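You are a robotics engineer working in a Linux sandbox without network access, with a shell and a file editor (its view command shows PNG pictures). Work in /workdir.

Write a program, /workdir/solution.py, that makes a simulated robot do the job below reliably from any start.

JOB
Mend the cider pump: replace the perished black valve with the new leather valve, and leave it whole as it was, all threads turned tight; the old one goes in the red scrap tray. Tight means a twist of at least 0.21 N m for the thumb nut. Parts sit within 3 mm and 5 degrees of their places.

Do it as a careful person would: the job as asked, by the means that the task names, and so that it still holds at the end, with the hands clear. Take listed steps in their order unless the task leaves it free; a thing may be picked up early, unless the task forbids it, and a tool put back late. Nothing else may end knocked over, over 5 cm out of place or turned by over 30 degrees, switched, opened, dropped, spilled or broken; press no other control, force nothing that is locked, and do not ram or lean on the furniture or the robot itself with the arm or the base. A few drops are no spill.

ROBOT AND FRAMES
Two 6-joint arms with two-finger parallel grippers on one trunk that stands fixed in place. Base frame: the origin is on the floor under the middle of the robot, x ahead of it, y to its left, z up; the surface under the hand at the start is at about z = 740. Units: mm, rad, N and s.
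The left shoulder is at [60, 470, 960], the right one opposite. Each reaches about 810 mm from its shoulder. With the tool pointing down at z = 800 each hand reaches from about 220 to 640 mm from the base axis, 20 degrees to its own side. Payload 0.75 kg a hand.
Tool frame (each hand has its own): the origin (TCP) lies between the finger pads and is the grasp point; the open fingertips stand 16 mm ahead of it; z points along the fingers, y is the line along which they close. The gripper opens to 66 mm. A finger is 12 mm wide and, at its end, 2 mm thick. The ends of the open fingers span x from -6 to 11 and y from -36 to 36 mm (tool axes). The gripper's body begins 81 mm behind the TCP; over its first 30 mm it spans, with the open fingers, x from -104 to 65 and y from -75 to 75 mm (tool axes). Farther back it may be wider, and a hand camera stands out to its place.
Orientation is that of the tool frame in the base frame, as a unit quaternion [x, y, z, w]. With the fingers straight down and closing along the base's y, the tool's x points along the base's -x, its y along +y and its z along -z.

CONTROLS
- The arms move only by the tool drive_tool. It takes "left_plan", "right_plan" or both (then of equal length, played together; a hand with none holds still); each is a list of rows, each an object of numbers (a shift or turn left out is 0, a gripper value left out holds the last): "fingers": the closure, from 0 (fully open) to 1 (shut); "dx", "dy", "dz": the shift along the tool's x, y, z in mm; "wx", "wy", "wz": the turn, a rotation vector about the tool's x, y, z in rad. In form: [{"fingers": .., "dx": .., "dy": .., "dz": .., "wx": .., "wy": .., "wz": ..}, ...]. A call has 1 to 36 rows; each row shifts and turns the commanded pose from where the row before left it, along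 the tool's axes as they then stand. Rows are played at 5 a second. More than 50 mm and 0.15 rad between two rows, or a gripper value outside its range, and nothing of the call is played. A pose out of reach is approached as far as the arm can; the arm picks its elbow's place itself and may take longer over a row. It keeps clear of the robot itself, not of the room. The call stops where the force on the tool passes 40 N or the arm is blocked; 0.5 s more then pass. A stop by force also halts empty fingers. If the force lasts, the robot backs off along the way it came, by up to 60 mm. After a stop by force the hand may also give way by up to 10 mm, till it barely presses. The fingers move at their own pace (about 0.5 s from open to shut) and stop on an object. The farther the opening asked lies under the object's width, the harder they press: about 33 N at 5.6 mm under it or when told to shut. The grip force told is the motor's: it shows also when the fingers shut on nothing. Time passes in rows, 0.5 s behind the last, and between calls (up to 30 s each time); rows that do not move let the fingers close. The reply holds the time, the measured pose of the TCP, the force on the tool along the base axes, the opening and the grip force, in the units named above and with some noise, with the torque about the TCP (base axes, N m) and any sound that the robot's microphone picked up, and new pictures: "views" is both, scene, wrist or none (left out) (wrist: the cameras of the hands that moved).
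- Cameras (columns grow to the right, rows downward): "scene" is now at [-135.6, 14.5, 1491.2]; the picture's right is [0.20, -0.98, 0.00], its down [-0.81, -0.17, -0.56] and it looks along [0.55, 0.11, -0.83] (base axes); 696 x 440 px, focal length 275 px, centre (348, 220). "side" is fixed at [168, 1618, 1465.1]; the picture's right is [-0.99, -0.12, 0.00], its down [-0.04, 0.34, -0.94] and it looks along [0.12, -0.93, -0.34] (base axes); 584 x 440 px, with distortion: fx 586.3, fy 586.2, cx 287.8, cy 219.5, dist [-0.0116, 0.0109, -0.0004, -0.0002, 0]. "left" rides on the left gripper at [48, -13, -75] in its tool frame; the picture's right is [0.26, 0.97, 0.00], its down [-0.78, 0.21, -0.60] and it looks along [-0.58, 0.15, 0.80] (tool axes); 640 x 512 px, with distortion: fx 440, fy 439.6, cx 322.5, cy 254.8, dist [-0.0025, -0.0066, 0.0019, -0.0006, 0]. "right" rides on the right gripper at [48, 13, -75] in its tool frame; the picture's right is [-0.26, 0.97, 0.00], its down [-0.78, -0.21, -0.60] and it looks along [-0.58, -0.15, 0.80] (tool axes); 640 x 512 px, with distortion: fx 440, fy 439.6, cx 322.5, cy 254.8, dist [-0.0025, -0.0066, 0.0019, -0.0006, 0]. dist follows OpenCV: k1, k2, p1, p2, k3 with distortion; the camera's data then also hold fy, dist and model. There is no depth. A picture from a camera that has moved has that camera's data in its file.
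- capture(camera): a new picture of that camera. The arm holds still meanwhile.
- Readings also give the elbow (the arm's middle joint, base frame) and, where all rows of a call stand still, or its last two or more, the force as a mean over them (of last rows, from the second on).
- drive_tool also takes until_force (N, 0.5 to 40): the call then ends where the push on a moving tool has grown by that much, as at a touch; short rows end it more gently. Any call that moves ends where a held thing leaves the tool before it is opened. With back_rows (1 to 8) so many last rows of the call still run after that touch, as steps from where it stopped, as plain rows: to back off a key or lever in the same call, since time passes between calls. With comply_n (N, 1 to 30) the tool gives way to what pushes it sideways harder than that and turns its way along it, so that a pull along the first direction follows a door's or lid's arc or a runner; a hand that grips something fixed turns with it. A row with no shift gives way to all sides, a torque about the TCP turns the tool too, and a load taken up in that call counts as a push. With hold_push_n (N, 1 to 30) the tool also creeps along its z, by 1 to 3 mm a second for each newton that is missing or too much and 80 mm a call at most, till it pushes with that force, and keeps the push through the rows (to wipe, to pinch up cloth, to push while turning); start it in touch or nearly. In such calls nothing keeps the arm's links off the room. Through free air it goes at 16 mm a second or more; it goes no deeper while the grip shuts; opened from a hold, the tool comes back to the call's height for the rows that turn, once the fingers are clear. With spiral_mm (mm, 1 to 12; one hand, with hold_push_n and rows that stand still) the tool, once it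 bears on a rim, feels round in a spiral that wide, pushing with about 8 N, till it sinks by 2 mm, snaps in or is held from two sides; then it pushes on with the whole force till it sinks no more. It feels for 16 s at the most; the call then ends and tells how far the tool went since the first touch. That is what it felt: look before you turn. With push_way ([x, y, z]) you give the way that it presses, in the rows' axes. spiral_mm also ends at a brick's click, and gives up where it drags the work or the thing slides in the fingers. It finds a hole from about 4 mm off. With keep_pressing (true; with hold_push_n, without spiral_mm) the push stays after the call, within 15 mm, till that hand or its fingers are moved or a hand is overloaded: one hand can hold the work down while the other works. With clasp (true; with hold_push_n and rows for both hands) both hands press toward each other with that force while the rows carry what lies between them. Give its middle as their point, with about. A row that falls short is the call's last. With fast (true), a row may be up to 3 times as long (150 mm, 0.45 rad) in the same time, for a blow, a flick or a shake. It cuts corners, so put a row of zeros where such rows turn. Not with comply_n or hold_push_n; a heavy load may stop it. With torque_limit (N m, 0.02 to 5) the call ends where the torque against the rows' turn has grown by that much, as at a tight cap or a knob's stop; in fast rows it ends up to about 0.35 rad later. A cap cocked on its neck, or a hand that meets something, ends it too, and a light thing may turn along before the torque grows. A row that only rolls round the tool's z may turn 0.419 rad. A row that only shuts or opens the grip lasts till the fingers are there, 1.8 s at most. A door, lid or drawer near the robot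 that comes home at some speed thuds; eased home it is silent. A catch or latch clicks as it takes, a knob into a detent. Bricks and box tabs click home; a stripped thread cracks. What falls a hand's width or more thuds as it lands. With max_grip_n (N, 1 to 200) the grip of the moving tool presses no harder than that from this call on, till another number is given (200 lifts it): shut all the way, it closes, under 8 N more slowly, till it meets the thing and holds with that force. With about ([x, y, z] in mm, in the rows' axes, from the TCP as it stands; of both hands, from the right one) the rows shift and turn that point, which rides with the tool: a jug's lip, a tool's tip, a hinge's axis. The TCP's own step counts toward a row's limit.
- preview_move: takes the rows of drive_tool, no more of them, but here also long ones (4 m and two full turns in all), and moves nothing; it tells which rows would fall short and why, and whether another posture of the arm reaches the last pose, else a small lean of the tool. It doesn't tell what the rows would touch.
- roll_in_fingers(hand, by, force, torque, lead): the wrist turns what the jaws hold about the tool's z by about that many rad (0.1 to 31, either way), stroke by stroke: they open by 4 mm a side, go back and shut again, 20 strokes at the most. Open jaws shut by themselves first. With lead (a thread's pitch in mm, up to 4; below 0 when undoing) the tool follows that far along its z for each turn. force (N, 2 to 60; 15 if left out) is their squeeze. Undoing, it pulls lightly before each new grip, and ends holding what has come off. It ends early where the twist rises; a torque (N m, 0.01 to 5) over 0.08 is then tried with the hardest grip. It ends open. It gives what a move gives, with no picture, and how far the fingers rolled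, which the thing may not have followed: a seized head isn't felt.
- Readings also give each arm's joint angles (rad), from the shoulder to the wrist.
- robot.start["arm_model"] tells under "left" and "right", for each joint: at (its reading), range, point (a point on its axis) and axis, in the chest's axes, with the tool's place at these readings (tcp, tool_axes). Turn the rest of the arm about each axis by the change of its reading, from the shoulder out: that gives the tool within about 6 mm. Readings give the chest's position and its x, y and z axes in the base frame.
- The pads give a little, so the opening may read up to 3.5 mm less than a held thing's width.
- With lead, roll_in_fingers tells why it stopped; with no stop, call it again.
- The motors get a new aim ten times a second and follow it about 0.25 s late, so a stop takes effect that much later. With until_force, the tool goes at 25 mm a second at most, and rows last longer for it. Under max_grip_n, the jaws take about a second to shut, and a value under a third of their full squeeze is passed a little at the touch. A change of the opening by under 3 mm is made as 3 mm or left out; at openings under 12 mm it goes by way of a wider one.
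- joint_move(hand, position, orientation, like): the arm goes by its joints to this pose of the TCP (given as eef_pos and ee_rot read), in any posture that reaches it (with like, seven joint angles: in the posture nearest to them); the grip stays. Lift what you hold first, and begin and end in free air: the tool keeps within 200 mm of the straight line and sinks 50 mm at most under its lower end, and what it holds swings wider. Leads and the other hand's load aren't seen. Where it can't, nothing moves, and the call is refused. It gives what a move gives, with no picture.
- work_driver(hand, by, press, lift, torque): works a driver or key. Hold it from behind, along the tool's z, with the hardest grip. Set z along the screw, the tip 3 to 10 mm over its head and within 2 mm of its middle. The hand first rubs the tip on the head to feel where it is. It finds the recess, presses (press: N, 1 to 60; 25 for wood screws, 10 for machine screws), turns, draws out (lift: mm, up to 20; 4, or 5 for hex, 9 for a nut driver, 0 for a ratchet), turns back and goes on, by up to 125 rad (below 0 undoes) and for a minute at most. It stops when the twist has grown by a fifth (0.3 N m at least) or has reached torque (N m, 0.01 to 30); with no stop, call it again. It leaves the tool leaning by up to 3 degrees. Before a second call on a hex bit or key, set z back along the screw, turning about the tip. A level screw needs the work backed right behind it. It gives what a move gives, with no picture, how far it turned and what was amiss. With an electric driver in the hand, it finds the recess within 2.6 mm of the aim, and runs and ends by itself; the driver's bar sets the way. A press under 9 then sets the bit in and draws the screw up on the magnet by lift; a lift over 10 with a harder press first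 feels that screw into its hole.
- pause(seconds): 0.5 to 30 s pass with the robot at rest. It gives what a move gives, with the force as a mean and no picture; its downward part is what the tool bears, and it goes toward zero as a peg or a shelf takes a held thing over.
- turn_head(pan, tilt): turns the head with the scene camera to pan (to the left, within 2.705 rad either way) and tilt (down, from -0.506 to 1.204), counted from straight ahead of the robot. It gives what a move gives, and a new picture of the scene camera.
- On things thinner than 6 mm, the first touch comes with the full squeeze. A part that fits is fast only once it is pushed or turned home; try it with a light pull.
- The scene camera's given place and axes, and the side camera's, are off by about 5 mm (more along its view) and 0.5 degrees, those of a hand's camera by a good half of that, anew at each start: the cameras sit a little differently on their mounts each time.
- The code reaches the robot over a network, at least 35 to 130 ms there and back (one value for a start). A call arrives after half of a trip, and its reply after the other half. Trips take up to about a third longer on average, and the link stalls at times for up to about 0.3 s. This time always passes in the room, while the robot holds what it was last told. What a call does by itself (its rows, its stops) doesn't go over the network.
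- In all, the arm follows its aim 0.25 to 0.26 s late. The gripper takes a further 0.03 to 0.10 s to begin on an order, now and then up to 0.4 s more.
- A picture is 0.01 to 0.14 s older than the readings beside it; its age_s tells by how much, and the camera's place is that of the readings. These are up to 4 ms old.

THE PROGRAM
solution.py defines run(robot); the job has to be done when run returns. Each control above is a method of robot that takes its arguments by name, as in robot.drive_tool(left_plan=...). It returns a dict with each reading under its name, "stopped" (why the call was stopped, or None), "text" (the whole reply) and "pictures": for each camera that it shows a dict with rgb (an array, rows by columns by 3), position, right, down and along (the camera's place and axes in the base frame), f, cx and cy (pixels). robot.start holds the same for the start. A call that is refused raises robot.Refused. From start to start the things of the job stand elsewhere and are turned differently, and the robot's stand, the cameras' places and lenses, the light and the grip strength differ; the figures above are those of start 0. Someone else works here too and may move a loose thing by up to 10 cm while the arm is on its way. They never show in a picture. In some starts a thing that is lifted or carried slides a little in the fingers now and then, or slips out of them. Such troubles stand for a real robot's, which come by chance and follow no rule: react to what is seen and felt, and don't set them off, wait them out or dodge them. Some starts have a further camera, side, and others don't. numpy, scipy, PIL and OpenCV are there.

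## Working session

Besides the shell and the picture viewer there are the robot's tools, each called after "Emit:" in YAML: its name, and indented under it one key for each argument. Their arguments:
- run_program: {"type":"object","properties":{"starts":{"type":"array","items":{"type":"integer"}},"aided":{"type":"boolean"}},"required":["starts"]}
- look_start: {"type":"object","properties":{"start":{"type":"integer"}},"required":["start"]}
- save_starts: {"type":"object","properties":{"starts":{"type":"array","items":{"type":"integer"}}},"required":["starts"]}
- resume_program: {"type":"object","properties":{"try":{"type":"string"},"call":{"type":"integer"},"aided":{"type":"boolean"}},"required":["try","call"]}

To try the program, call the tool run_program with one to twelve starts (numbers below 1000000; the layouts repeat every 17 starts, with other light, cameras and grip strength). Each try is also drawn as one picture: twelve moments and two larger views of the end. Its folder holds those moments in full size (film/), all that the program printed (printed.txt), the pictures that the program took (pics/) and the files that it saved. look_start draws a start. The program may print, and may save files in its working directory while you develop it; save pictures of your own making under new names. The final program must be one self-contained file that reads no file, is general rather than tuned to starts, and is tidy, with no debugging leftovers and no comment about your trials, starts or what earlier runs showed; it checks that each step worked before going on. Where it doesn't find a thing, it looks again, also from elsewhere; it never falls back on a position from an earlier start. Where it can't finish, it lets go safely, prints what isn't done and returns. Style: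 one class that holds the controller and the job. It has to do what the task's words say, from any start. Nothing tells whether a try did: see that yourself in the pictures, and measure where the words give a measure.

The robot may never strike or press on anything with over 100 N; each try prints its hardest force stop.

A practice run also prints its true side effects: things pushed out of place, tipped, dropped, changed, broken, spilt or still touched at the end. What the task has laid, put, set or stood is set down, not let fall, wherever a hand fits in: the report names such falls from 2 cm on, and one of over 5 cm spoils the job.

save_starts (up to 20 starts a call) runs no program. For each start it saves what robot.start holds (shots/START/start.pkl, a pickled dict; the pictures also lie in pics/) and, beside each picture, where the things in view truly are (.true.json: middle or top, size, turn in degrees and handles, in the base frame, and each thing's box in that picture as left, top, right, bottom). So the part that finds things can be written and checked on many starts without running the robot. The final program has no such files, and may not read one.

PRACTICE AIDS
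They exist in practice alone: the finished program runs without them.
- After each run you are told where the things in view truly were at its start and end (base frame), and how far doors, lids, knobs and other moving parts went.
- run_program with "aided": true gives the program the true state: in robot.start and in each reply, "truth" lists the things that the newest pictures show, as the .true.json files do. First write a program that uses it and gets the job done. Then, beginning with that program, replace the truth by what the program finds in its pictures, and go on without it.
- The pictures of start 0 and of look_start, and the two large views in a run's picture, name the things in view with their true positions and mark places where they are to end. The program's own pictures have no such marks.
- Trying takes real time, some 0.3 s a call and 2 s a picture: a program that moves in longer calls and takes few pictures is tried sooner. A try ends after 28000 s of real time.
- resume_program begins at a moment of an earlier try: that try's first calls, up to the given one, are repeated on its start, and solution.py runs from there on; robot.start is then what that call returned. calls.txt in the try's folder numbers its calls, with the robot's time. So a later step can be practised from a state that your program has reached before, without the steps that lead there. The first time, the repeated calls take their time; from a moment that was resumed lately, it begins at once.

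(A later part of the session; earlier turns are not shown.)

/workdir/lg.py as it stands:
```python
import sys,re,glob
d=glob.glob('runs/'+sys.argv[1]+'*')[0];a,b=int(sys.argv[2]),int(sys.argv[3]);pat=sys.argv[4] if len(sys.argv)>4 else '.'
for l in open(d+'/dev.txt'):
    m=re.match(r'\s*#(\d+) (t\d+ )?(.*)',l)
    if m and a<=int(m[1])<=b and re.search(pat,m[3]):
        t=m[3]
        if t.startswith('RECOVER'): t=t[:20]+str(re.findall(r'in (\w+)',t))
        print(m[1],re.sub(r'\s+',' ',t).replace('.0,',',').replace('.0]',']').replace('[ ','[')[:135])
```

Emit:
run_program:
  starts: [200,201,202,203,204,205,206,207,208,209,210,211]
  aided: false

```text
start 200: the program ran to its end; ended at 1530 s after 1062 calls; force stops 0; side effects: none; picture: runs/044_start200/film.png
truly, at the start (base frame, mm): cider pump foot middle [419.0, -34.0, 822.0], turned -44.0 degrees; new leather valve middle [453.0, 219.0, 753.0], turned -93.0 degrees; copper barrel middle [419.0, -34.0, 836.0], turned -44.0 degrees; pump plunger middle [419.0, -34.0, 875.0], turned -44.0 degrees; pump head middle [406.0, -47.0, 899.0], turned -44.0 degrees; thumb nut middle [377.0, 6.0, 905.0], turned -44.0 degrees; thumb nut middle [461.0, -74.0, 905.0], turned -44.0 degrees; plunger grip middle [419.0, -34.0, 946.0], turned -44.0 degrees; red scrap tray top [502.0, -371.0, 744.0], turned -98.0 degrees; white spares dish middle [453.0, 219.0, 746.0], turned -93.0 degrees; red scrap tray middle [502.0, -371.0, 752.0], turned -98.0 degrees
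truly, at the end (base frame, mm): cider pump foot middle [418.0, -36.0, 822.0], turned -46.0 degrees; new leather valve middle [418.0, -36.0, 791.0], turned -119.0 degrees; copper barrel middle [419.0, -36.0, 836.0], turned -52.0 degrees; pump plunger middle [420.0, -36.0, 876.0], turned -42.0 degrees; pump head middle [406.0, -49.0, 899.0], turned -46.0 degrees; thumb nut middle [378.0, 5.0, 905.0], turned 158.0 degrees; thumb nut middle [459.0, -78.0, 905.0], turned 75.0 degrees; plunger grip middle [420.0, -36.0, 946.0], turned -42.0 degrees; perished black valve middle [505.0, -372.0, 753.0], turned -100.0 degrees; red scrap tray top [502.0, -371.0, 744.0], turned -98.0 degrees; red scrap tray middle [502.0, -371.0, 752.0], turned -98.0 degrees; white spares dish middle [453.0, 219.0, 746.0], turned -93.0 degrees; striped shirt middle [622.0, 496.0, 770.0], its own corners (two of the hem, then the upper outer ends) [[633.0, 464.0, 749.0], [640.0, 490.0, 741.0], [708.0, 554.0, 741.0], [522.0, 469.0, 742.0]], the middle of its top edge [605.0, 539.0, 742.0], 21% lying open
t1530  | steps done: 18

start 201: the program ran to its end; ended at 1647 s after 1128 calls; force stops 0; side effects: none; picture: runs/044_start201/film.png
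truly, at the start (base frame, mm): cider pump foot middle [407.0, 73.0, 822.0], turned -70.0 degrees; new leather valve middle [500.0, 340.0, 753.0], turned -90.0 degrees; copper barrel middle [407.0, 73.0, 836.0], turned -70.0 degrees; pump plunger middle [407.0, 73.0, 875.0], turned -70.0 degrees; pump head middle [390.0, 67.0, 899.0], turned -70.0 degrees; thumb nut middle [387.0, 127.0, 905.0], turned -70.0 degrees; thumb nut middle [428.0, 19.0, 905.0], turned -70.0 degrees; plunger grip middle [407.0, 73.0, 946.0], turned -70.0 degrees; red scrap tray top [547.0, -224.0, 744.0], turned -66.0 degrees
truly, at the end (base frame, mm): cider pump foot middle [408.0, 73.0, 822.0], turned -69.0 degrees; new leather valve middle [406.0, 73.0, 791.0], turned 16.0 degrees; copper barrel middle [408.0, 72.0, 836.0], turned -66.0 degrees; pump plunger middle [409.0, 72.0, 875.0], turned -71.0 degrees; pump head middle [391.0, 66.0, 899.0], turned -69.0 degrees; thumb nut middle [387.0, 127.0, 905.0], turned -154.0 degrees; thumb nut middle [428.0, 19.0, 905.0], turned -82.0 degrees; plunger grip middle [409.0, 71.0, 946.0], turned -71.0 degrees; perished black valve middle [550.0, -222.0, 753.0], turned -129.0 degrees; red scrap tray top [547.0, -223.0, 744.0], turned -66.0 degrees; white spares dish middle [500.0, 340.0, 746.0], turned -90.0 degrees; red scrap tray middle [547.0, -223.0, 752.0], turned -66.0 degrees
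t1647 #456 t690 RECOVER new valve ['ution.py", line 1665, in bring', 'ion.py", line 1354, in inspect'] | #725 t1073 RECOVER None ['y", line 1905, in start_thread', 'ution.py", line 1660, in bring'] | steps done: 18

start 202: the program ran to its end; ended at 1586 s after 979 calls; force stops 0; side effects: none; picture: runs/044_start202/film.png
truly, at the start (base frame, mm): cider pump foot middle [422.0, 108.0, 822.0], turned -119.0 degrees; new leather valve middle [500.0, 440.0, 753.0], turned -90.0 degrees; copper barrel middle [422.0, 108.0, 836.0], turned -119.0 degrees; pump plunger middle [422.0, 108.0, 875.0], turned -119.0 degrees; pump head middle [406.0, 117.0, 899.0], turned -119.0 degrees; thumb nut middle [450.0, 159.0, 905.0], turned -119.0 degrees; thumb nut middle [394.0, 58.0, 905.0], turned -119.0 degrees; plunger grip middle [422.0, 108.0, 946.0], turned -119.0 degrees; red scrap tray top [591.0, -131.0, 744.0], turned -94.0 degrees
truly, at the end (base frame, mm): cider pump foot middle [418.0, 111.0, 822.0], turned -119.0 degrees; new leather valve middle [417.0, 110.0, 791.0], turned -163.0 degrees; copper barrel middle [418.0, 109.0, 836.0], turned -121.0 degrees; pump plunger middle [418.0, 109.0, 876.0], turned -118.0 degrees; pump head middle [402.0, 119.0, 899.0], turned -119.0 degrees; thumb nut middle [445.0, 162.0, 906.0], turned 48.0 degrees; thumb nut middle [390.0, 60.0, 905.0], turned 58.0 degrees; plunger grip middle [418.0, 109.0, 946.0], turned -118.0 degrees; perished black valve middle [593.0, -129.0, 753.0], turned -179.0 degrees; red scrap tray top [591.0, -131.0, 744.0], turned -94.0 degrees; white spares dish middle [500.0, 440.0, 746.0], turned -90.0 degrees
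t1586 #397 t682 RECOVER old valve ['on.py", line 1594, in approach', 'ution.py", line 1238, in sight'] | steps done: 18

start 203: the program ran to its end; ended at 1516 s after 976 calls; force stops 0; side effects: none; picture: runs/044_start203/film.png
truly, at the start (base frame, mm): cider pump foot middle [309.0, 69.0, 822.0], turned -130.0 degrees; new leather valve middle [450.0, 390.0, 753.0], turned -90.0 degrees; copper barrel middle [309.0, 69.0, 836.0], turned -130.0 degrees; pump plunger middle [309.0, 69.0, 875.0], turned -130.0 degrees; pump head middle [295.0, 81.0, 899.0], turned -130.0 degrees; thumb nut middle [346.0, 113.0, 905.0], turned -130.0 degrees; thumb nut middle [272.0, 24.0, 905.0], turned -130.0 degrees; plunger grip middle [309.0, 69.0, 946.0], turned -130.0 degrees; red scrap tray top [512.0, -206.0, 744.0], turned -94.0 degrees; white spares dish middle [450.0, 390.0, 746.0], turned -90.0 degrees; red scrap tray middle [512.0, -206.0, 752.0], turned -94.0 degrees
truly, at the end (base frame, mm): cider pump foot middle [307.0, 70.0, 822.0], turned -130.0 degrees; new leather valve middle [306.0, 70.0, 791.0], turned -167.0 degrees; copper barrel middle [306.0, 69.0, 836.0], turned -133.0 degrees; pump plunger middle [306.0, 69.0, 876.0], turned -129.0 degrees; pump head middle [293.0, 82.0, 899.0], turned -130.0 degrees; thumb nut middle [344.0, 115.0, 906.0], turned 89.0 degrees; thumb nut middle [270.0, 26.0, 905.0], turned 119.0 degrees; plunger grip middle [306.0, 69.0, 946.0], turned -129.0 degrees; perished black valve middle [514.0, -207.0, 753.0], turned 180.0 degrees; red scrap tray top [512.0, -206.0, 744.0], turned -94.0 degrees; white spares dish middle [450.0, 390.0, 746.0], turned -90.0 degrees; red scrap tray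 middle [512.0, -206.0, 752.0], turned -94.0 degrees
truly, parts that move: brown carton front bottom flap turns from 90 (shut) to 0 (open) degrees: 0 at the start, 0 to 0 on the way, 0 at the end
t1516 #296 t493 RECOVER barrel ['lution.py", line 976, in drive', 'y", line 1137, in notice_slips'] | #628 t989 RECOVER first nut ['lution.py", line 976, in drive', 'y", line 1137, in notice_slips'] | #658 t1038 RECOVER first nut ['lution.py", line 976, in drive', 'y", line 1137, in notice_slips'] | steps done: 18

start 204: the program ran to its end; ended at 78 s after 36 calls; force stops 0; side effects: none; picture: runs/044_start204/film.png
truly, at the start (base frame, mm): cider pump foot middle [391.0, 52.0, 822.0], turned -109.0 degrees; new leather valve middle [450.0, 390.0, 753.0], turned -90.0 degrees; copper barrel middle [391.0, 52.0, 836.0], turned -109.0 degrees; pump plunger middle [391.0, 52.0, 875.0], turned -109.0 degrees; pump head middle [374.0, 58.0, 899.0], turned -109.0 degrees; thumb nut middle [410.0, 107.0, 905.0], turned -109.0 degrees; thumb nut middle [372.0, -3.0, 905.0], turned -109.0 degrees; plunger grip middle [391.0, 52.0, 946.0], turned -109.0 degrees; red scrap tray top [457.0, -178.0, 744.0], turned -85.0 degrees; red scrap tray middle [457.0, -178.0, 752.0], turned -85.0 degrees
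truly, at the end (base frame, mm): cider pump foot middle [391.0, 52.0, 822.0], turned -109.0 degrees; new leather valve middle [450.0, 390.0, 753.0], turned -90.0 degrees; copper barrel middle [391.0, 52.0, 836.0], turned -109.0 degrees; pump plunger middle [391.0, 52.0, 875.0], turned -109.0 degrees; pump head middle [374.0, 58.0, 899.0], turned -109.0 degrees; thumb nut middle [410.0, 107.0, 905.0], turned -109.0 degrees; thumb nut middle [372.0, -3.0, 905.0], turned -109.0 degrees; plunger grip middle [391.0, 52.0, 946.0], turned -109.0 degrees; red scrap tray top [457.0, -178.0, 744.0], turned -85.0 degrees; white spares dish middle [450.0, 390.0, 746.0], turned -90.0 degrees; red scrap tray middle [457.0, -178.0, 752.0], turned -85.0 degrees
t78 #20 t52 RECOVER foot ['tion.py", line 1972, in survey', 'ution.py", line 1228, in sight'] | #24 t61 RECOVER left ['tion.py", line 1962, in survey', 'ine 1168, in calibrate_cameras'] | #25 t63 RECOVER left ['tion.py", line 1962, in survey', 'ine 1168, in calibrate_cameras'] | #26 t65 RECOVER left ['tion.py", line 1962, in survey', 'ine 1168, in calibrate_cameras'] | #27 t66 RECOVER left ['tion.py", line 1962, in survey', 'ine 1168, in calibrate_cameras'] | #28 t68 RECOVER left ['tion.py", line 1962, in survey', 'ine 1168, in calibrate_cameras'] | #29 t69 RECOVER left ['tion.py", line 1962, in survey', 'ine 1168, in calibrate_cameras'] | #30 t70 RECOVER left ['tion.py", line 1962, in survey', 'ine 1168, in calibrate_cameras'] | steps done: 0

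start 205: the program ran to its end; ended at 2686 s after 1944 calls; force stops 0; side effects: none; picture: runs/044_start205/film.png
truly, at the start (base frame, mm): cider pump foot middle [463.0, 55.0, 822.0], turned -62.0 degrees; new leather valve middle [503.0, 322.0, 753.0], turned -91.0 degrees; copper barrel middle [463.0, 55.0, 836.0], turned -62.0 degrees; pump plunger middle [463.0, 55.0, 875.0], turned -62.0 degrees; pump head middle [447.0, 46.0, 899.0], turned -62.0 degrees; thumb nut middle [435.0, 106.0, 905.0], turned -62.0 degrees; thumb nut middle [490.0, 4.0, 905.0], turned -62.0 degrees; plunger grip middle [463.0, 55.0, 946.0], turned -62.0 degrees; red scrap tray top [518.0, -225.0, 744.0], turned -88.0 degrees; white spares dish middle [503.0, 322.0, 746.0], turned -91.0 degrees
truly, at the end (base frame, mm): cider pump foot middle [465.0, 53.0, 822.0], turned -60.0 degrees; new leather valve middle [463.0, 55.0, 791.0], turned -136.0 degrees; copper barrel middle [464.0, 53.0, 836.0], turned -56.0 degrees; pump plunger middle [465.0, 52.0, 876.0], turned -53.0 degrees; pump head middle [450.0, 43.0, 899.0], turned -60.0 degrees; thumb nut middle [436.0, 103.0, 906.0], turned -72.0 degrees; thumb nut middle [493.0, 2.0, 904.0], turned 166.0 degrees; plunger grip middle [465.0, 52.0, 946.0], turned -53.0 degrees; red scrap tray top [518.0, -224.0, 744.0], turned -88.0 degrees; white spares dish middle [503.0, 322.0, 746.0], turned -91.0 degrees; red scrap tray middle [518.0, -224.0, 752.0], turned -88.0 degrees
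t2686  | steps done: 18

start 206: the program ran to its end; ended at 1472 s after 942 calls; force stops 0; side effects: none; picture: runs/044_start206/film.png
truly, at the start (base frame, mm): cider pump foot middle [397.0, 36.0, 822.0], turned -105.0 degrees; new leather valve middle [455.0, 404.0, 753.0], turned -91.0 degrees; copper barrel middle [397.0, 36.0, 836.0], turned -105.0 degrees; pump plunger middle [397.0, 36.0, 875.0], turned -105.0 degrees; pump head middle [379.0, 41.0, 899.0], turned -105.0 degrees; thumb nut middle [412.0, 92.0, 905.0], turned -105.0 degrees; thumb nut middle [382.0, -20.0, 905.0], turned -105.0 degrees; plunger grip middle [397.0, 36.0, 946.0], turned -105.0 degrees; red scrap tray top [482.0, -178.0, 744.0], turned -89.0 degrees; red scrap tray middle [482.0, -178.0, 752.0], turned -89.0 degrees; white spares dish middle [455.0, 404.0, 746.0], turned -91.0 degrees
truly, at the end (base frame, mm): cider pump foot middle [396.0, 37.0, 822.0], turned -104.0 degrees; new leather valve middle [398.0, 37.0, 791.0], turned -35.0 degrees; copper barrel middle [397.0, 37.0, 836.0], turned -96.0 degrees; pump plunger middle [397.0, 36.0, 875.0], turned -105.0 degrees; pump head middle [379.0, 41.0, 899.0], turned -104.0 degrees; thumb nut middle [411.0, 93.0, 906.0], turned -130.0 degrees; thumb nut middle [382.0, -19.0, 905.0], turned 10.0 degrees; plunger grip middle [397.0, 36.0, 946.0], turned -105.0 degrees; perished black valve middle [485.0, -175.0, 753.0], turned -137.0 degrees; red scrap tray top [482.0, -178.0, 744.0], turned -89.0 degrees; white spares dish middle [455.0, 404.0, 746.0], turned -91.0 degrees; red scrap tray middle [482.0, -178.0, 752.0], turned -89.0 degrees
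t1472  | steps done: 18

start 207: the program ran to its end; ended at 1702 s after 1164 calls; force stops 0; side effects: none; picture: runs/044_start207/film.png
truly, at the start (base frame, mm): cider pump foot middle [403.0, -72.0, 822.0], turned -61.0 degrees; new leather valve middle [453.0, 282.0, 753.0], turned -88.0 degrees; copper barrel middle [403.0, -72.0, 836.0], turned -61.0 degrees; pump head middle [387.0, -81.0, 899.0], turned -60.0 degrees; thumb nut middle [374.0, -22.0, 905.0], turned -60.0 degrees; thumb nut middle [432.0, -123.0, 905.0], turned -61.0 degrees; plunger grip middle [403.0, -73.0, 946.0], turned -61.0 degrees; red scrap tray top [457.0, -309.0, 744.0], turned -90.0 degrees; red scrap tray middle [457.0, -309.0, 752.0], turned -90.0 degrees; white spares dish middle [453.0, 282.0, 746.0], turned -88.0 degrees
truly, at the end (base frame, mm): cider pump foot middle [406.0, -74.0, 822.0], turned -60.0 degrees; new leather valve middle [406.0, -73.0, 791.0], turned 113.0 degrees; copper barrel middle [407.0, -73.0, 836.0], turned -62.0 degrees; pump plunger middle [407.0, -73.0, 876.0], turned -39.0 degrees; pump head middle [391.0, -83.0, 899.0], turned -60.0 degrees; thumb nut middle [377.0, -23.0, 906.0], turned 52.0 degrees; thumb nut middle [435.0, -124.0, 905.0], turned 161.0 degrees; plunger grip middle [408.0, -74.0, 946.0], turned -39.0 degrees; perished black valve middle [460.0, -310.0, 753.0], turned -131.0 degrees; red scrap tray top [458.0, -309.0, 744.0], turned -90.0 degrees; red scrap tray middle [458.0, -309.0, 752.0], turned -90.0 degrees; white spares dish middle [453.0, 282.0, 746.0], turned -88.0 degrees
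t1702 #1039 t1548 RECOVER second nut ['on.py", line 1831, in recentre', 'tion.py", line 1613, in centre'] | steps done: 18

start 208: the program ran to its end; ended at 1605 s after 1056 calls; force stops 0; side effects: none; picture: runs/044_start208/film.png
truly, at the start (base frame, mm): cider pump foot middle [393.0, 75.0, 822.0], turned -79.0 degrees; new leather valve middle [500.0, 340.0, 753.0], turned -90.0 degrees; copper barrel middle [394.0, 75.0, 836.0], turned -79.0 degrees; pump plunger middle [394.0, 75.0, 875.0], turned -79.0 degrees; pump head middle [376.0, 71.0, 899.0], turned -79.0 degrees; thumb nut middle [382.0, 132.0, 905.0], turned -79.0 degrees; thumb nut middle [405.0, 18.0, 905.0], turned -79.0 degrees; plunger grip middle [394.0, 75.0, 946.0], turned -79.0 degrees; red scrap tray top [558.0, -254.0, 744.0], turned -86.0 degrees
truly, at the end (base frame, mm): cider pump foot middle [393.0, 74.0, 822.0], turned -79.0 degrees; new leather valve middle [393.0, 75.0, 791.0], turned -139.0 degrees; copper barrel middle [393.0, 73.0, 836.0], turned -79.0 degrees; pump plunger middle [394.0, 72.0, 876.0], turned -83.0 degrees; pump head middle [376.0, 70.0, 899.0], turned -79.0 degrees; thumb nut middle [382.0, 131.0, 905.0], turned 176.0 degrees; thumb nut middle [404.0, 17.0, 905.0], turned -100.0 degrees; plunger grip middle [394.0, 72.0, 946.0], turned -83.0 degrees; perished black valve middle [559.0, -255.0, 753.0], turned -139.0 degrees; red scrap tray top [559.0, -254.0, 744.0], turned -86.0 degrees; white spares dish middle [500.0, 340.0, 746.0], turned -90.0 degrees; red scrap tray middle [559.0, -254.0, 752.0], turned -86.0 degrees
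t1605  | steps done: 18

start 209: the program ran to its end; ended at 1709 s after 1062 calls; force stops 0; side effects: none; picture: runs/044_start209/film.png
truly, at the start (base frame, mm): cider pump foot middle [375.0, 69.0, 822.0], turned -59.0 degrees; new leather valve middle [405.0, 363.0, 753.0], turned -94.0 degrees; copper barrel middle [375.0, 69.0, 836.0], turned -59.0 degrees; pump plunger middle [375.0, 69.0, 875.0], turned -59.0 degrees; pump head middle [359.0, 60.0, 899.0], turned -59.0 degrees; thumb nut middle [345.0, 119.0, 905.0], turned -59.0 degrees; thumb nut middle [405.0, 19.0, 905.0], turned -59.0 degrees; plunger grip middle [375.0, 69.0, 946.0], turned -59.0 degrees; red scrap tray top [439.0, -249.0, 744.0], turned -77.0 degrees; red scrap tray middle [439.0, -249.0, 752.0], turned -77.0 degrees; white spares dish middle [405.0, 363.0, 746.0], turned -94.0 degrees
truly, at the end (base frame, mm): cider pump foot middle [375.0, 68.0, 822.0], turned -59.0 degrees; new leather valve middle [375.0, 69.0, 791.0], turned -148.0 degrees; copper barrel middle [375.0, 69.0, 836.0], turned -66.0 degrees; pump plunger middle [376.0, 68.0, 875.0], turned -52.0 degrees; pump head middle [360.0, 58.0, 899.0], turned -59.0 degrees; thumb nut middle [345.0, 118.0, 905.0], turned 158.0 degrees; thumb nut middle [405.0, 18.0, 905.0], turned -75.0 degrees; plunger grip middle [376.0, 68.0, 946.0], turned -52.0 degrees; perished black valve middle [443.0, -249.0, 753.0], turned -136.0 degrees; red scrap tray top [440.0, -249.0, 744.0], turned -77.0 degrees; white spares dish middle [405.0, 363.0, 746.0], turned -94.0 degrees; red scrap tray middle [440.0, -249.0, 752.0], turned -77.0 degrees
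truly, parts that move: brown carton left wall turns from 90 (shut) to 0 (open) degrees: 2 at the start, 2 to 2 on the way, 2 at the end; brown carton left bottom flap turns from 90 (shut) to 0 (open) degrees: 0 at the start, 0 to 0 on the way, 0 at the end; brown carton front bottom flap turns from 90 (shut) to 0 (open) degrees: 0 at the start, 0 to 0 on the way, 0 at the end
t1709  | steps done: 18

start 210: the program ran to its end; ended at 2454 s after 1736 calls; force stops 0; side effects: none; picture: runs/044_start210/film.png
truly, at the start (base frame, mm): cider pump foot middle [405.0, 74.0, 822.0], turned -64.0 degrees; new leather valve middle [454.0, 334.0, 753.0], turned -85.0 degrees; copper barrel middle [405.0, 74.0, 836.0], turned -64.0 degrees; pump plunger middle [405.0, 74.0, 875.0], turned -64.0 degrees; pump head middle [389.0, 66.0, 899.0], turned -64.0 degrees; thumb nut middle [380.0, 126.0, 905.0], turned -64.0 degrees; thumb nut middle [430.0, 21.0, 905.0], turned -64.0 degrees; plunger grip middle [405.0, 73.0, 946.0], turned -64.0 degrees; white spares dish middle [454.0, 334.0, 746.0], turned -85.0 degrees
truly, at the end (base frame, mm): cider pump foot middle [405.0, 72.0, 822.0], turned -65.0 degrees; new leather valve middle [405.0, 74.0, 791.0], turned -121.0 degrees; copper barrel middle [405.0, 72.0, 836.0], turned -130.0 degrees; pump plunger middle [405.0, 72.0, 876.0], turned -65.0 degrees; pump head middle [389.0, 64.0, 899.0], turned -65.0 degrees; thumb nut middle [380.0, 124.0, 906.0], turned -89.0 degrees; thumb nut middle [430.0, 19.0, 905.0], turned -147.0 degrees; plunger grip middle [406.0, 72.0, 946.0], turned -65.0 degrees; perished black valve middle [498.0, -309.0, 753.0], turned -148.0 degrees; red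 scrap tray top [502.0, -308.0, 744.0], turned -109.0 degrees; white spares dish middle [454.0, 334.0, 746.0], turned -85.0 degrees; red scrap tray middle [502.0, -308.0, 752.0], turned -109.0 degrees
t2454 #673 t1020 RECOVER None ['n.py", line 2087, in pass_gate', 'n.py", line 1706, in pass_gate'] | #697 t1074 RECOVER barrel ['on.py", line 1594, in approach', 'ution.py", line 1238, in sight'] | #904 t1368 RECOVER None ['n.py", line 2087, in pass_gate', 'n.py", line 1706, in pass_gate'] | #1437 t2092 RECOVER second nut ['on.py", line 1831, in recentre', 'tion.py", line 1613, in centre'] | steps done: 18

start 211: the program ran to its end; ended at 1473 s after 944 calls; force stops 0; side effects: none; picture: runs/044_start211/film.png
truly, at the start (base frame, mm): cider pump foot middle [376.0, 72.0, 822.0], turned -129.0 degrees; new leather valve middle [500.0, 440.0, 753.0], turned -90.0 degrees; copper barrel middle [376.0, 72.0, 836.0], turned -129.0 degrees; pump plunger middle [376.0, 72.0, 875.0], turned -129.0 degrees; pump head middle [362.0, 83.0, 899.0], turned -129.0 degrees; thumb nut middle [412.0, 117.0, 905.0], turned -129.0 degrees; thumb nut middle [340.0, 27.0, 905.0], turned -129.0 degrees; plunger grip middle [376.0, 72.0, 946.0], turned -129.0 degrees; red scrap tray top [559.0, -157.0, 744.0], turned -91.0 degrees; red scrap tray middle [559.0, -157.0, 752.0], turned -91.0 degrees
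truly, at the end (base frame, mm): cider pump foot middle [376.0, 72.0, 822.0], turned -128.0 degrees; new leather valve middle [377.0, 71.0, 791.0], turned -171.0 degrees; copper barrel middle [376.0, 71.0, 836.0], turned -131.0 degrees; pump plunger middle [376.0, 70.0, 875.0], turned -116.0 degrees; pump head middle [362.0, 83.0, 899.0], turned -128.0 degrees; thumb nut middle [412.0, 118.0, 905.0], turned -78.0 degrees; thumb nut middle [340.0, 27.0, 905.0], turned 176.0 degrees; plunger grip middle [376.0, 70.0, 946.0], turned -117.0 degrees; perished black valve middle [559.0, -159.0, 753.0], turned -168.0 degrees; red scrap tray top [559.0, -157.0, 744.0], turned -91.0 degrees; white spares dish middle [500.0, 440.0, 746.0], turned -90.0 degrees
truly, parts that move: brown carton left bottom flap turns from 90 (shut) to 0 (open) degrees: 0 at the start, 0 to 0 on the way, 0 at the end; brown carton front bottom flap turns from 90 (shut) to 0 (open) degrees: 0 at the start, 0 to 0 on the way, 0 at the end
t1473  | steps done: 18
```

```bash
cd /workdir; for d in runs/044_*; do echo -n "${d:14} "; grep -E "wring|STEP 1[456]" $d/dev.txt | awk '/STEP/{printf "| "} /wring/{printf "%s%s/%s ",$4,$5,$6}'; echo; done; python3 lg.py 044_start204 0 24 | cut -c1-120
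```

```text
200 | 0.40x8/25.1 | 0.31x13/26.7 0.32x13/25.1 0.44x9/25.4 | 0.49x7/25.1 
201 | 0.42x5/25.0 | 0.38x13/25.9 | 0.56x6/25.2 
202 | 0.41x8/26.9 | 0.29x13/25.3 0.37x7/25.0 | 0.41x5/25.2 
203 | 0.46x9/25.1 | 0.38x7/26.7 | 0.41x3/26.7 
204 
205 | 0.26x9/25.3 0.23x9/25.3 0.36x9/26.9 | 0.42x7/25.3 | 0.25x9/25.3 0.29x9/25.3 0.33x9/25.0 
206 | 0.42x8/25.1 | 0.39x12/26.8 | 0.39x3/27.0 
207 | 0.38x5/25.0 | 0.36x10/25.7 | 0.48x6/25.4 
208 | 0.40x7/25.2 | 0.26x14/27.0 0.39x8/24.8 | 0.38x7/25.2 
209 | 0.42x7/25.2 | 0.41x8/25.7 | 0.47x6/25.2 
210 | 0.08x10/25.0 0.09x10/25.2 0.44x9/25.0 | 0.26x14/26.8 0.39x9/25.0 | 0.50x3/26.8 
211 | 0.38x6/25.1 | 0.36x13/26.5 | 0.39x6/25.1 
0 === STEP 0 search
1 went right [300. -380. 1060.] off [-0.9 0. 3.4] 3s
2 went left [225.6 34.5 1093.7] off [-1.2 0.6 8.1] 3s
3 v0 foot ok q0.87 c0.68 n584 d [396.6 60.4 738.8] tilt 1.5 
3 discover foot 420 True tilt 0.00
4 went left [274.3 79.4 1023.6] off [0.2 0.2 1.2] 10s
5 v1 foot ok q0.84 c0.66 n897 d [-2. -1.5 -2. ] tilt 1.4 
6 went left [300. 380. 1060.] off [1.2 0.9 -0.6] 4s
7 went right [221.7 -314. 1100.9] off [0.1 0.8 0.9] 2s
8 v2 tray ok q0.94 c0.80 n131 d [469.3 -169.5 735.6] tilt 4.2 
8 discover tray 420 True tilt 0.00
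9 went right [370.4 -172.7 914.7] off [0.2 0.2 2. ] 8s
10 v3 tray ok q0.88 c0.81 n306 d [-0.5 -1.8 -1. ] tilt 2.5 
11 went right [300. -380. 1060.] off [-1.2 -0.3 -1.1] 3s
12 went left [223.1 313.1 1093.7] off [0.2 0.9 -2.5] 2s
13 v4 new valve ok q0.98 c0.49 n69 d [451.9 385.3 741.2] tilt 0.6 
13 discover new valve 420 True tilt 0.00
14 went left [356.4 367.2 909.9] off [-0.4 -0.3 0.1] 5s
15 v5 new valve ok q0.95 c0.49 n121 d [1.5 0.9 2. ] tilt 0.2 
16 went left [284.6 66.4 1006.7] off [-0.5 -0.5 0.9] 4s
17 v6 foot ok q0.85 c0.69 n939 d [-0.1 -0.3 0. ] tilt 0.1 
18 went left [300. 380. 1060.] off [1.3 1.2 1.1] 4s
19 went right [309. -23.8 1013.6] off [-1.7 0.3 -0.8] 4s
20 v7 foot BAD q0.44 c0.56 n828 d [6.7 5.7 2.5] tilt 3.4 
20 v7 foot BAD q0.44 c0.56 n828 d [6.7 5.7 2.5] tilt 3.4 
20 RECOVER foot ['tion.['survey', 'sight']
22 went right [300. -380. 1060.] off [1.6 -1.1 0. ] 3s
23 went left [269.2 68.7 1023.6] off [-1.8 0.8 0.3] 3s
24 v8 foot ok q0.84 c0.71 n906 d [0.3 -0. 0.4] tilt 0.1 
24 RECOVER left ['tion.['survey', 'calibrate_cameras']
```

View /workdir/runs/044_start205/film.png

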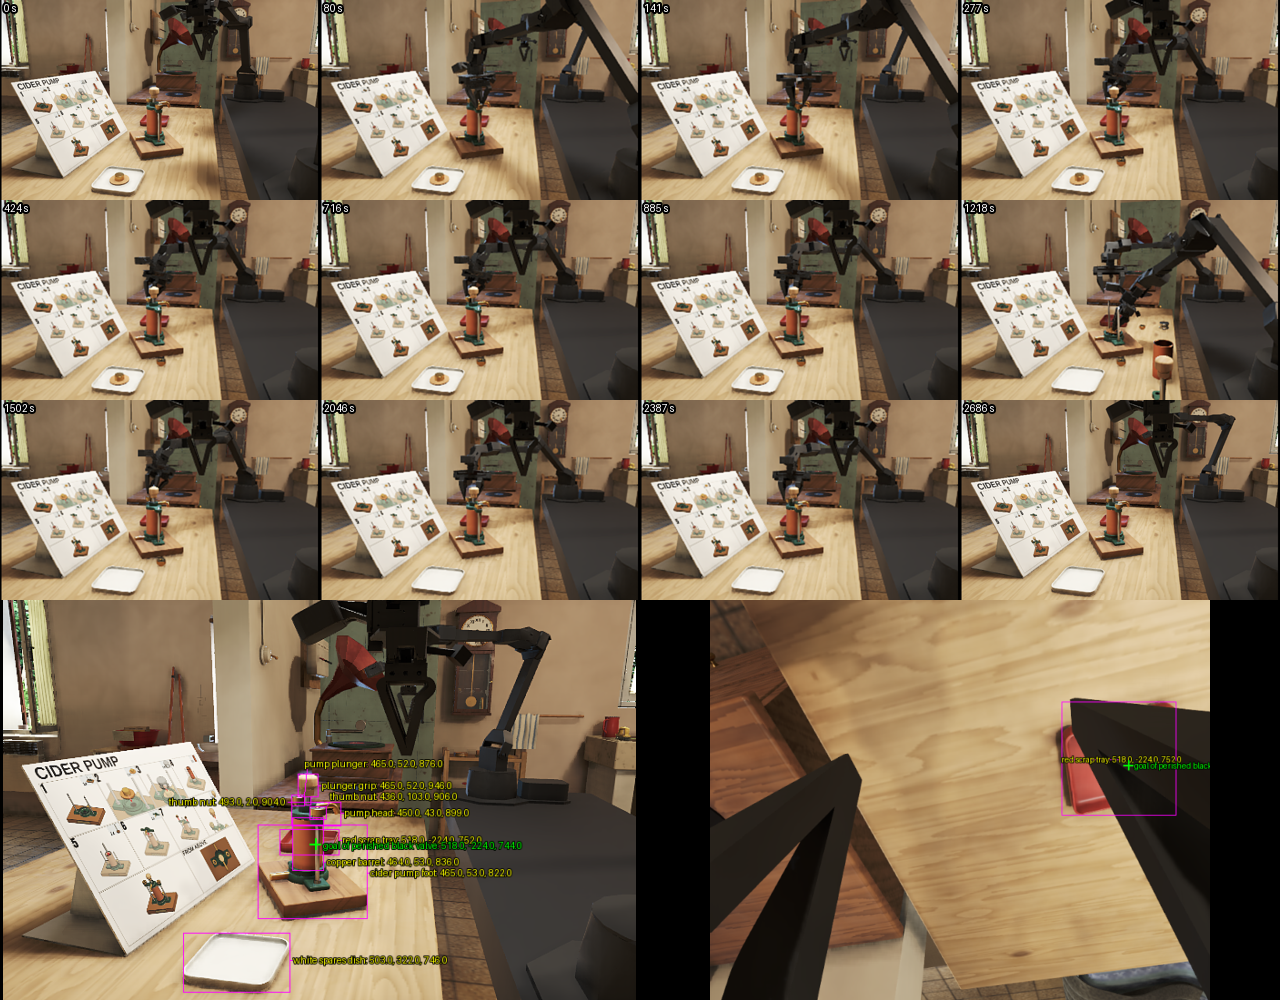

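```bash
cd /workdir && ls && wc -l src/* && cat mk.sh
```

```text
D.pkl
S0.pkl
S1.pkl
V.pkl
__pycache__
dbg.py
dev.py
drop.py
e1.py
e11.py
e2.py
e3.py
errs.pkl
errs2.pkl
ev.py
exp.py
exp_base.py
fing.pkl
jumps.py
lay.py
lg.py
m0.txt
m1.txt
mk.sh
mock.py
mock2.py
mont.py
pics
rep.py
runs
shots
show.py
solution.py
src
src_c11
src_c12
src_c13
src_c5
src_c7
src_c8
src_c9
src_old
start0
stats.py
t1.py
t10.py
t11.py
t12.py
t13.py
t14.py
t15.py
t16.py
t17.py
t18.py
t19.py
t2.py
t20.py
t21.py
t22.py
t23.py
t24.py
t25.py
t26.py
t27.py
t28.py
t29.py
t3.py
t30.py
t31.py
t32.py
t33.py
t34.py
t35.py
t36.py
t37.py
t38.py
t39.py
t4.py
t40.py
t41.py
t42.py
t43.py
t44.py
t45.py
t46.py
t47.py
t5.py
t50.py
t51.py
t52.py
t53.py
t54.py
t55.py
t6.py
t7.py
t8.py
t9.py
trk.py
v
x1.py
x2.py
x3.py
    93 src/a_geom.py
   141 src/b_solid.py
    99 src/c_parts.py
   289 src/d_view.py
   166 src/e_arm.py
    80 src/f_body.py
   222 src/m_core.py
   293 src/n_world.py
   201 src/o_plan.py
   424 src/p_job.py
     4 src/z_run.py
  2012 total
#!/bin/sh
# mk.sh: final program; mk.sh dev [LAST [RUN STEP]]: with the logging subclass, stopping before step LAST, resuming at STEP of RUN
cd /workdir
if [ "$1" = dev ]; then
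 cat src/[a-y]_*.py dev.py > solution.py
 echo "LAST=${2:-None}" >> solution.py
 if [ -n "$3" ]; then echo "RESUME=('$3',$4)" >> solution.py; grep "STEP $4 " runs/$3/dev.txt; else echo "RESUME=None" >> solution.py; fi
else cat src/[a-z]_*.py > solution.py; fi
python3 -m py_compile solution.py
```

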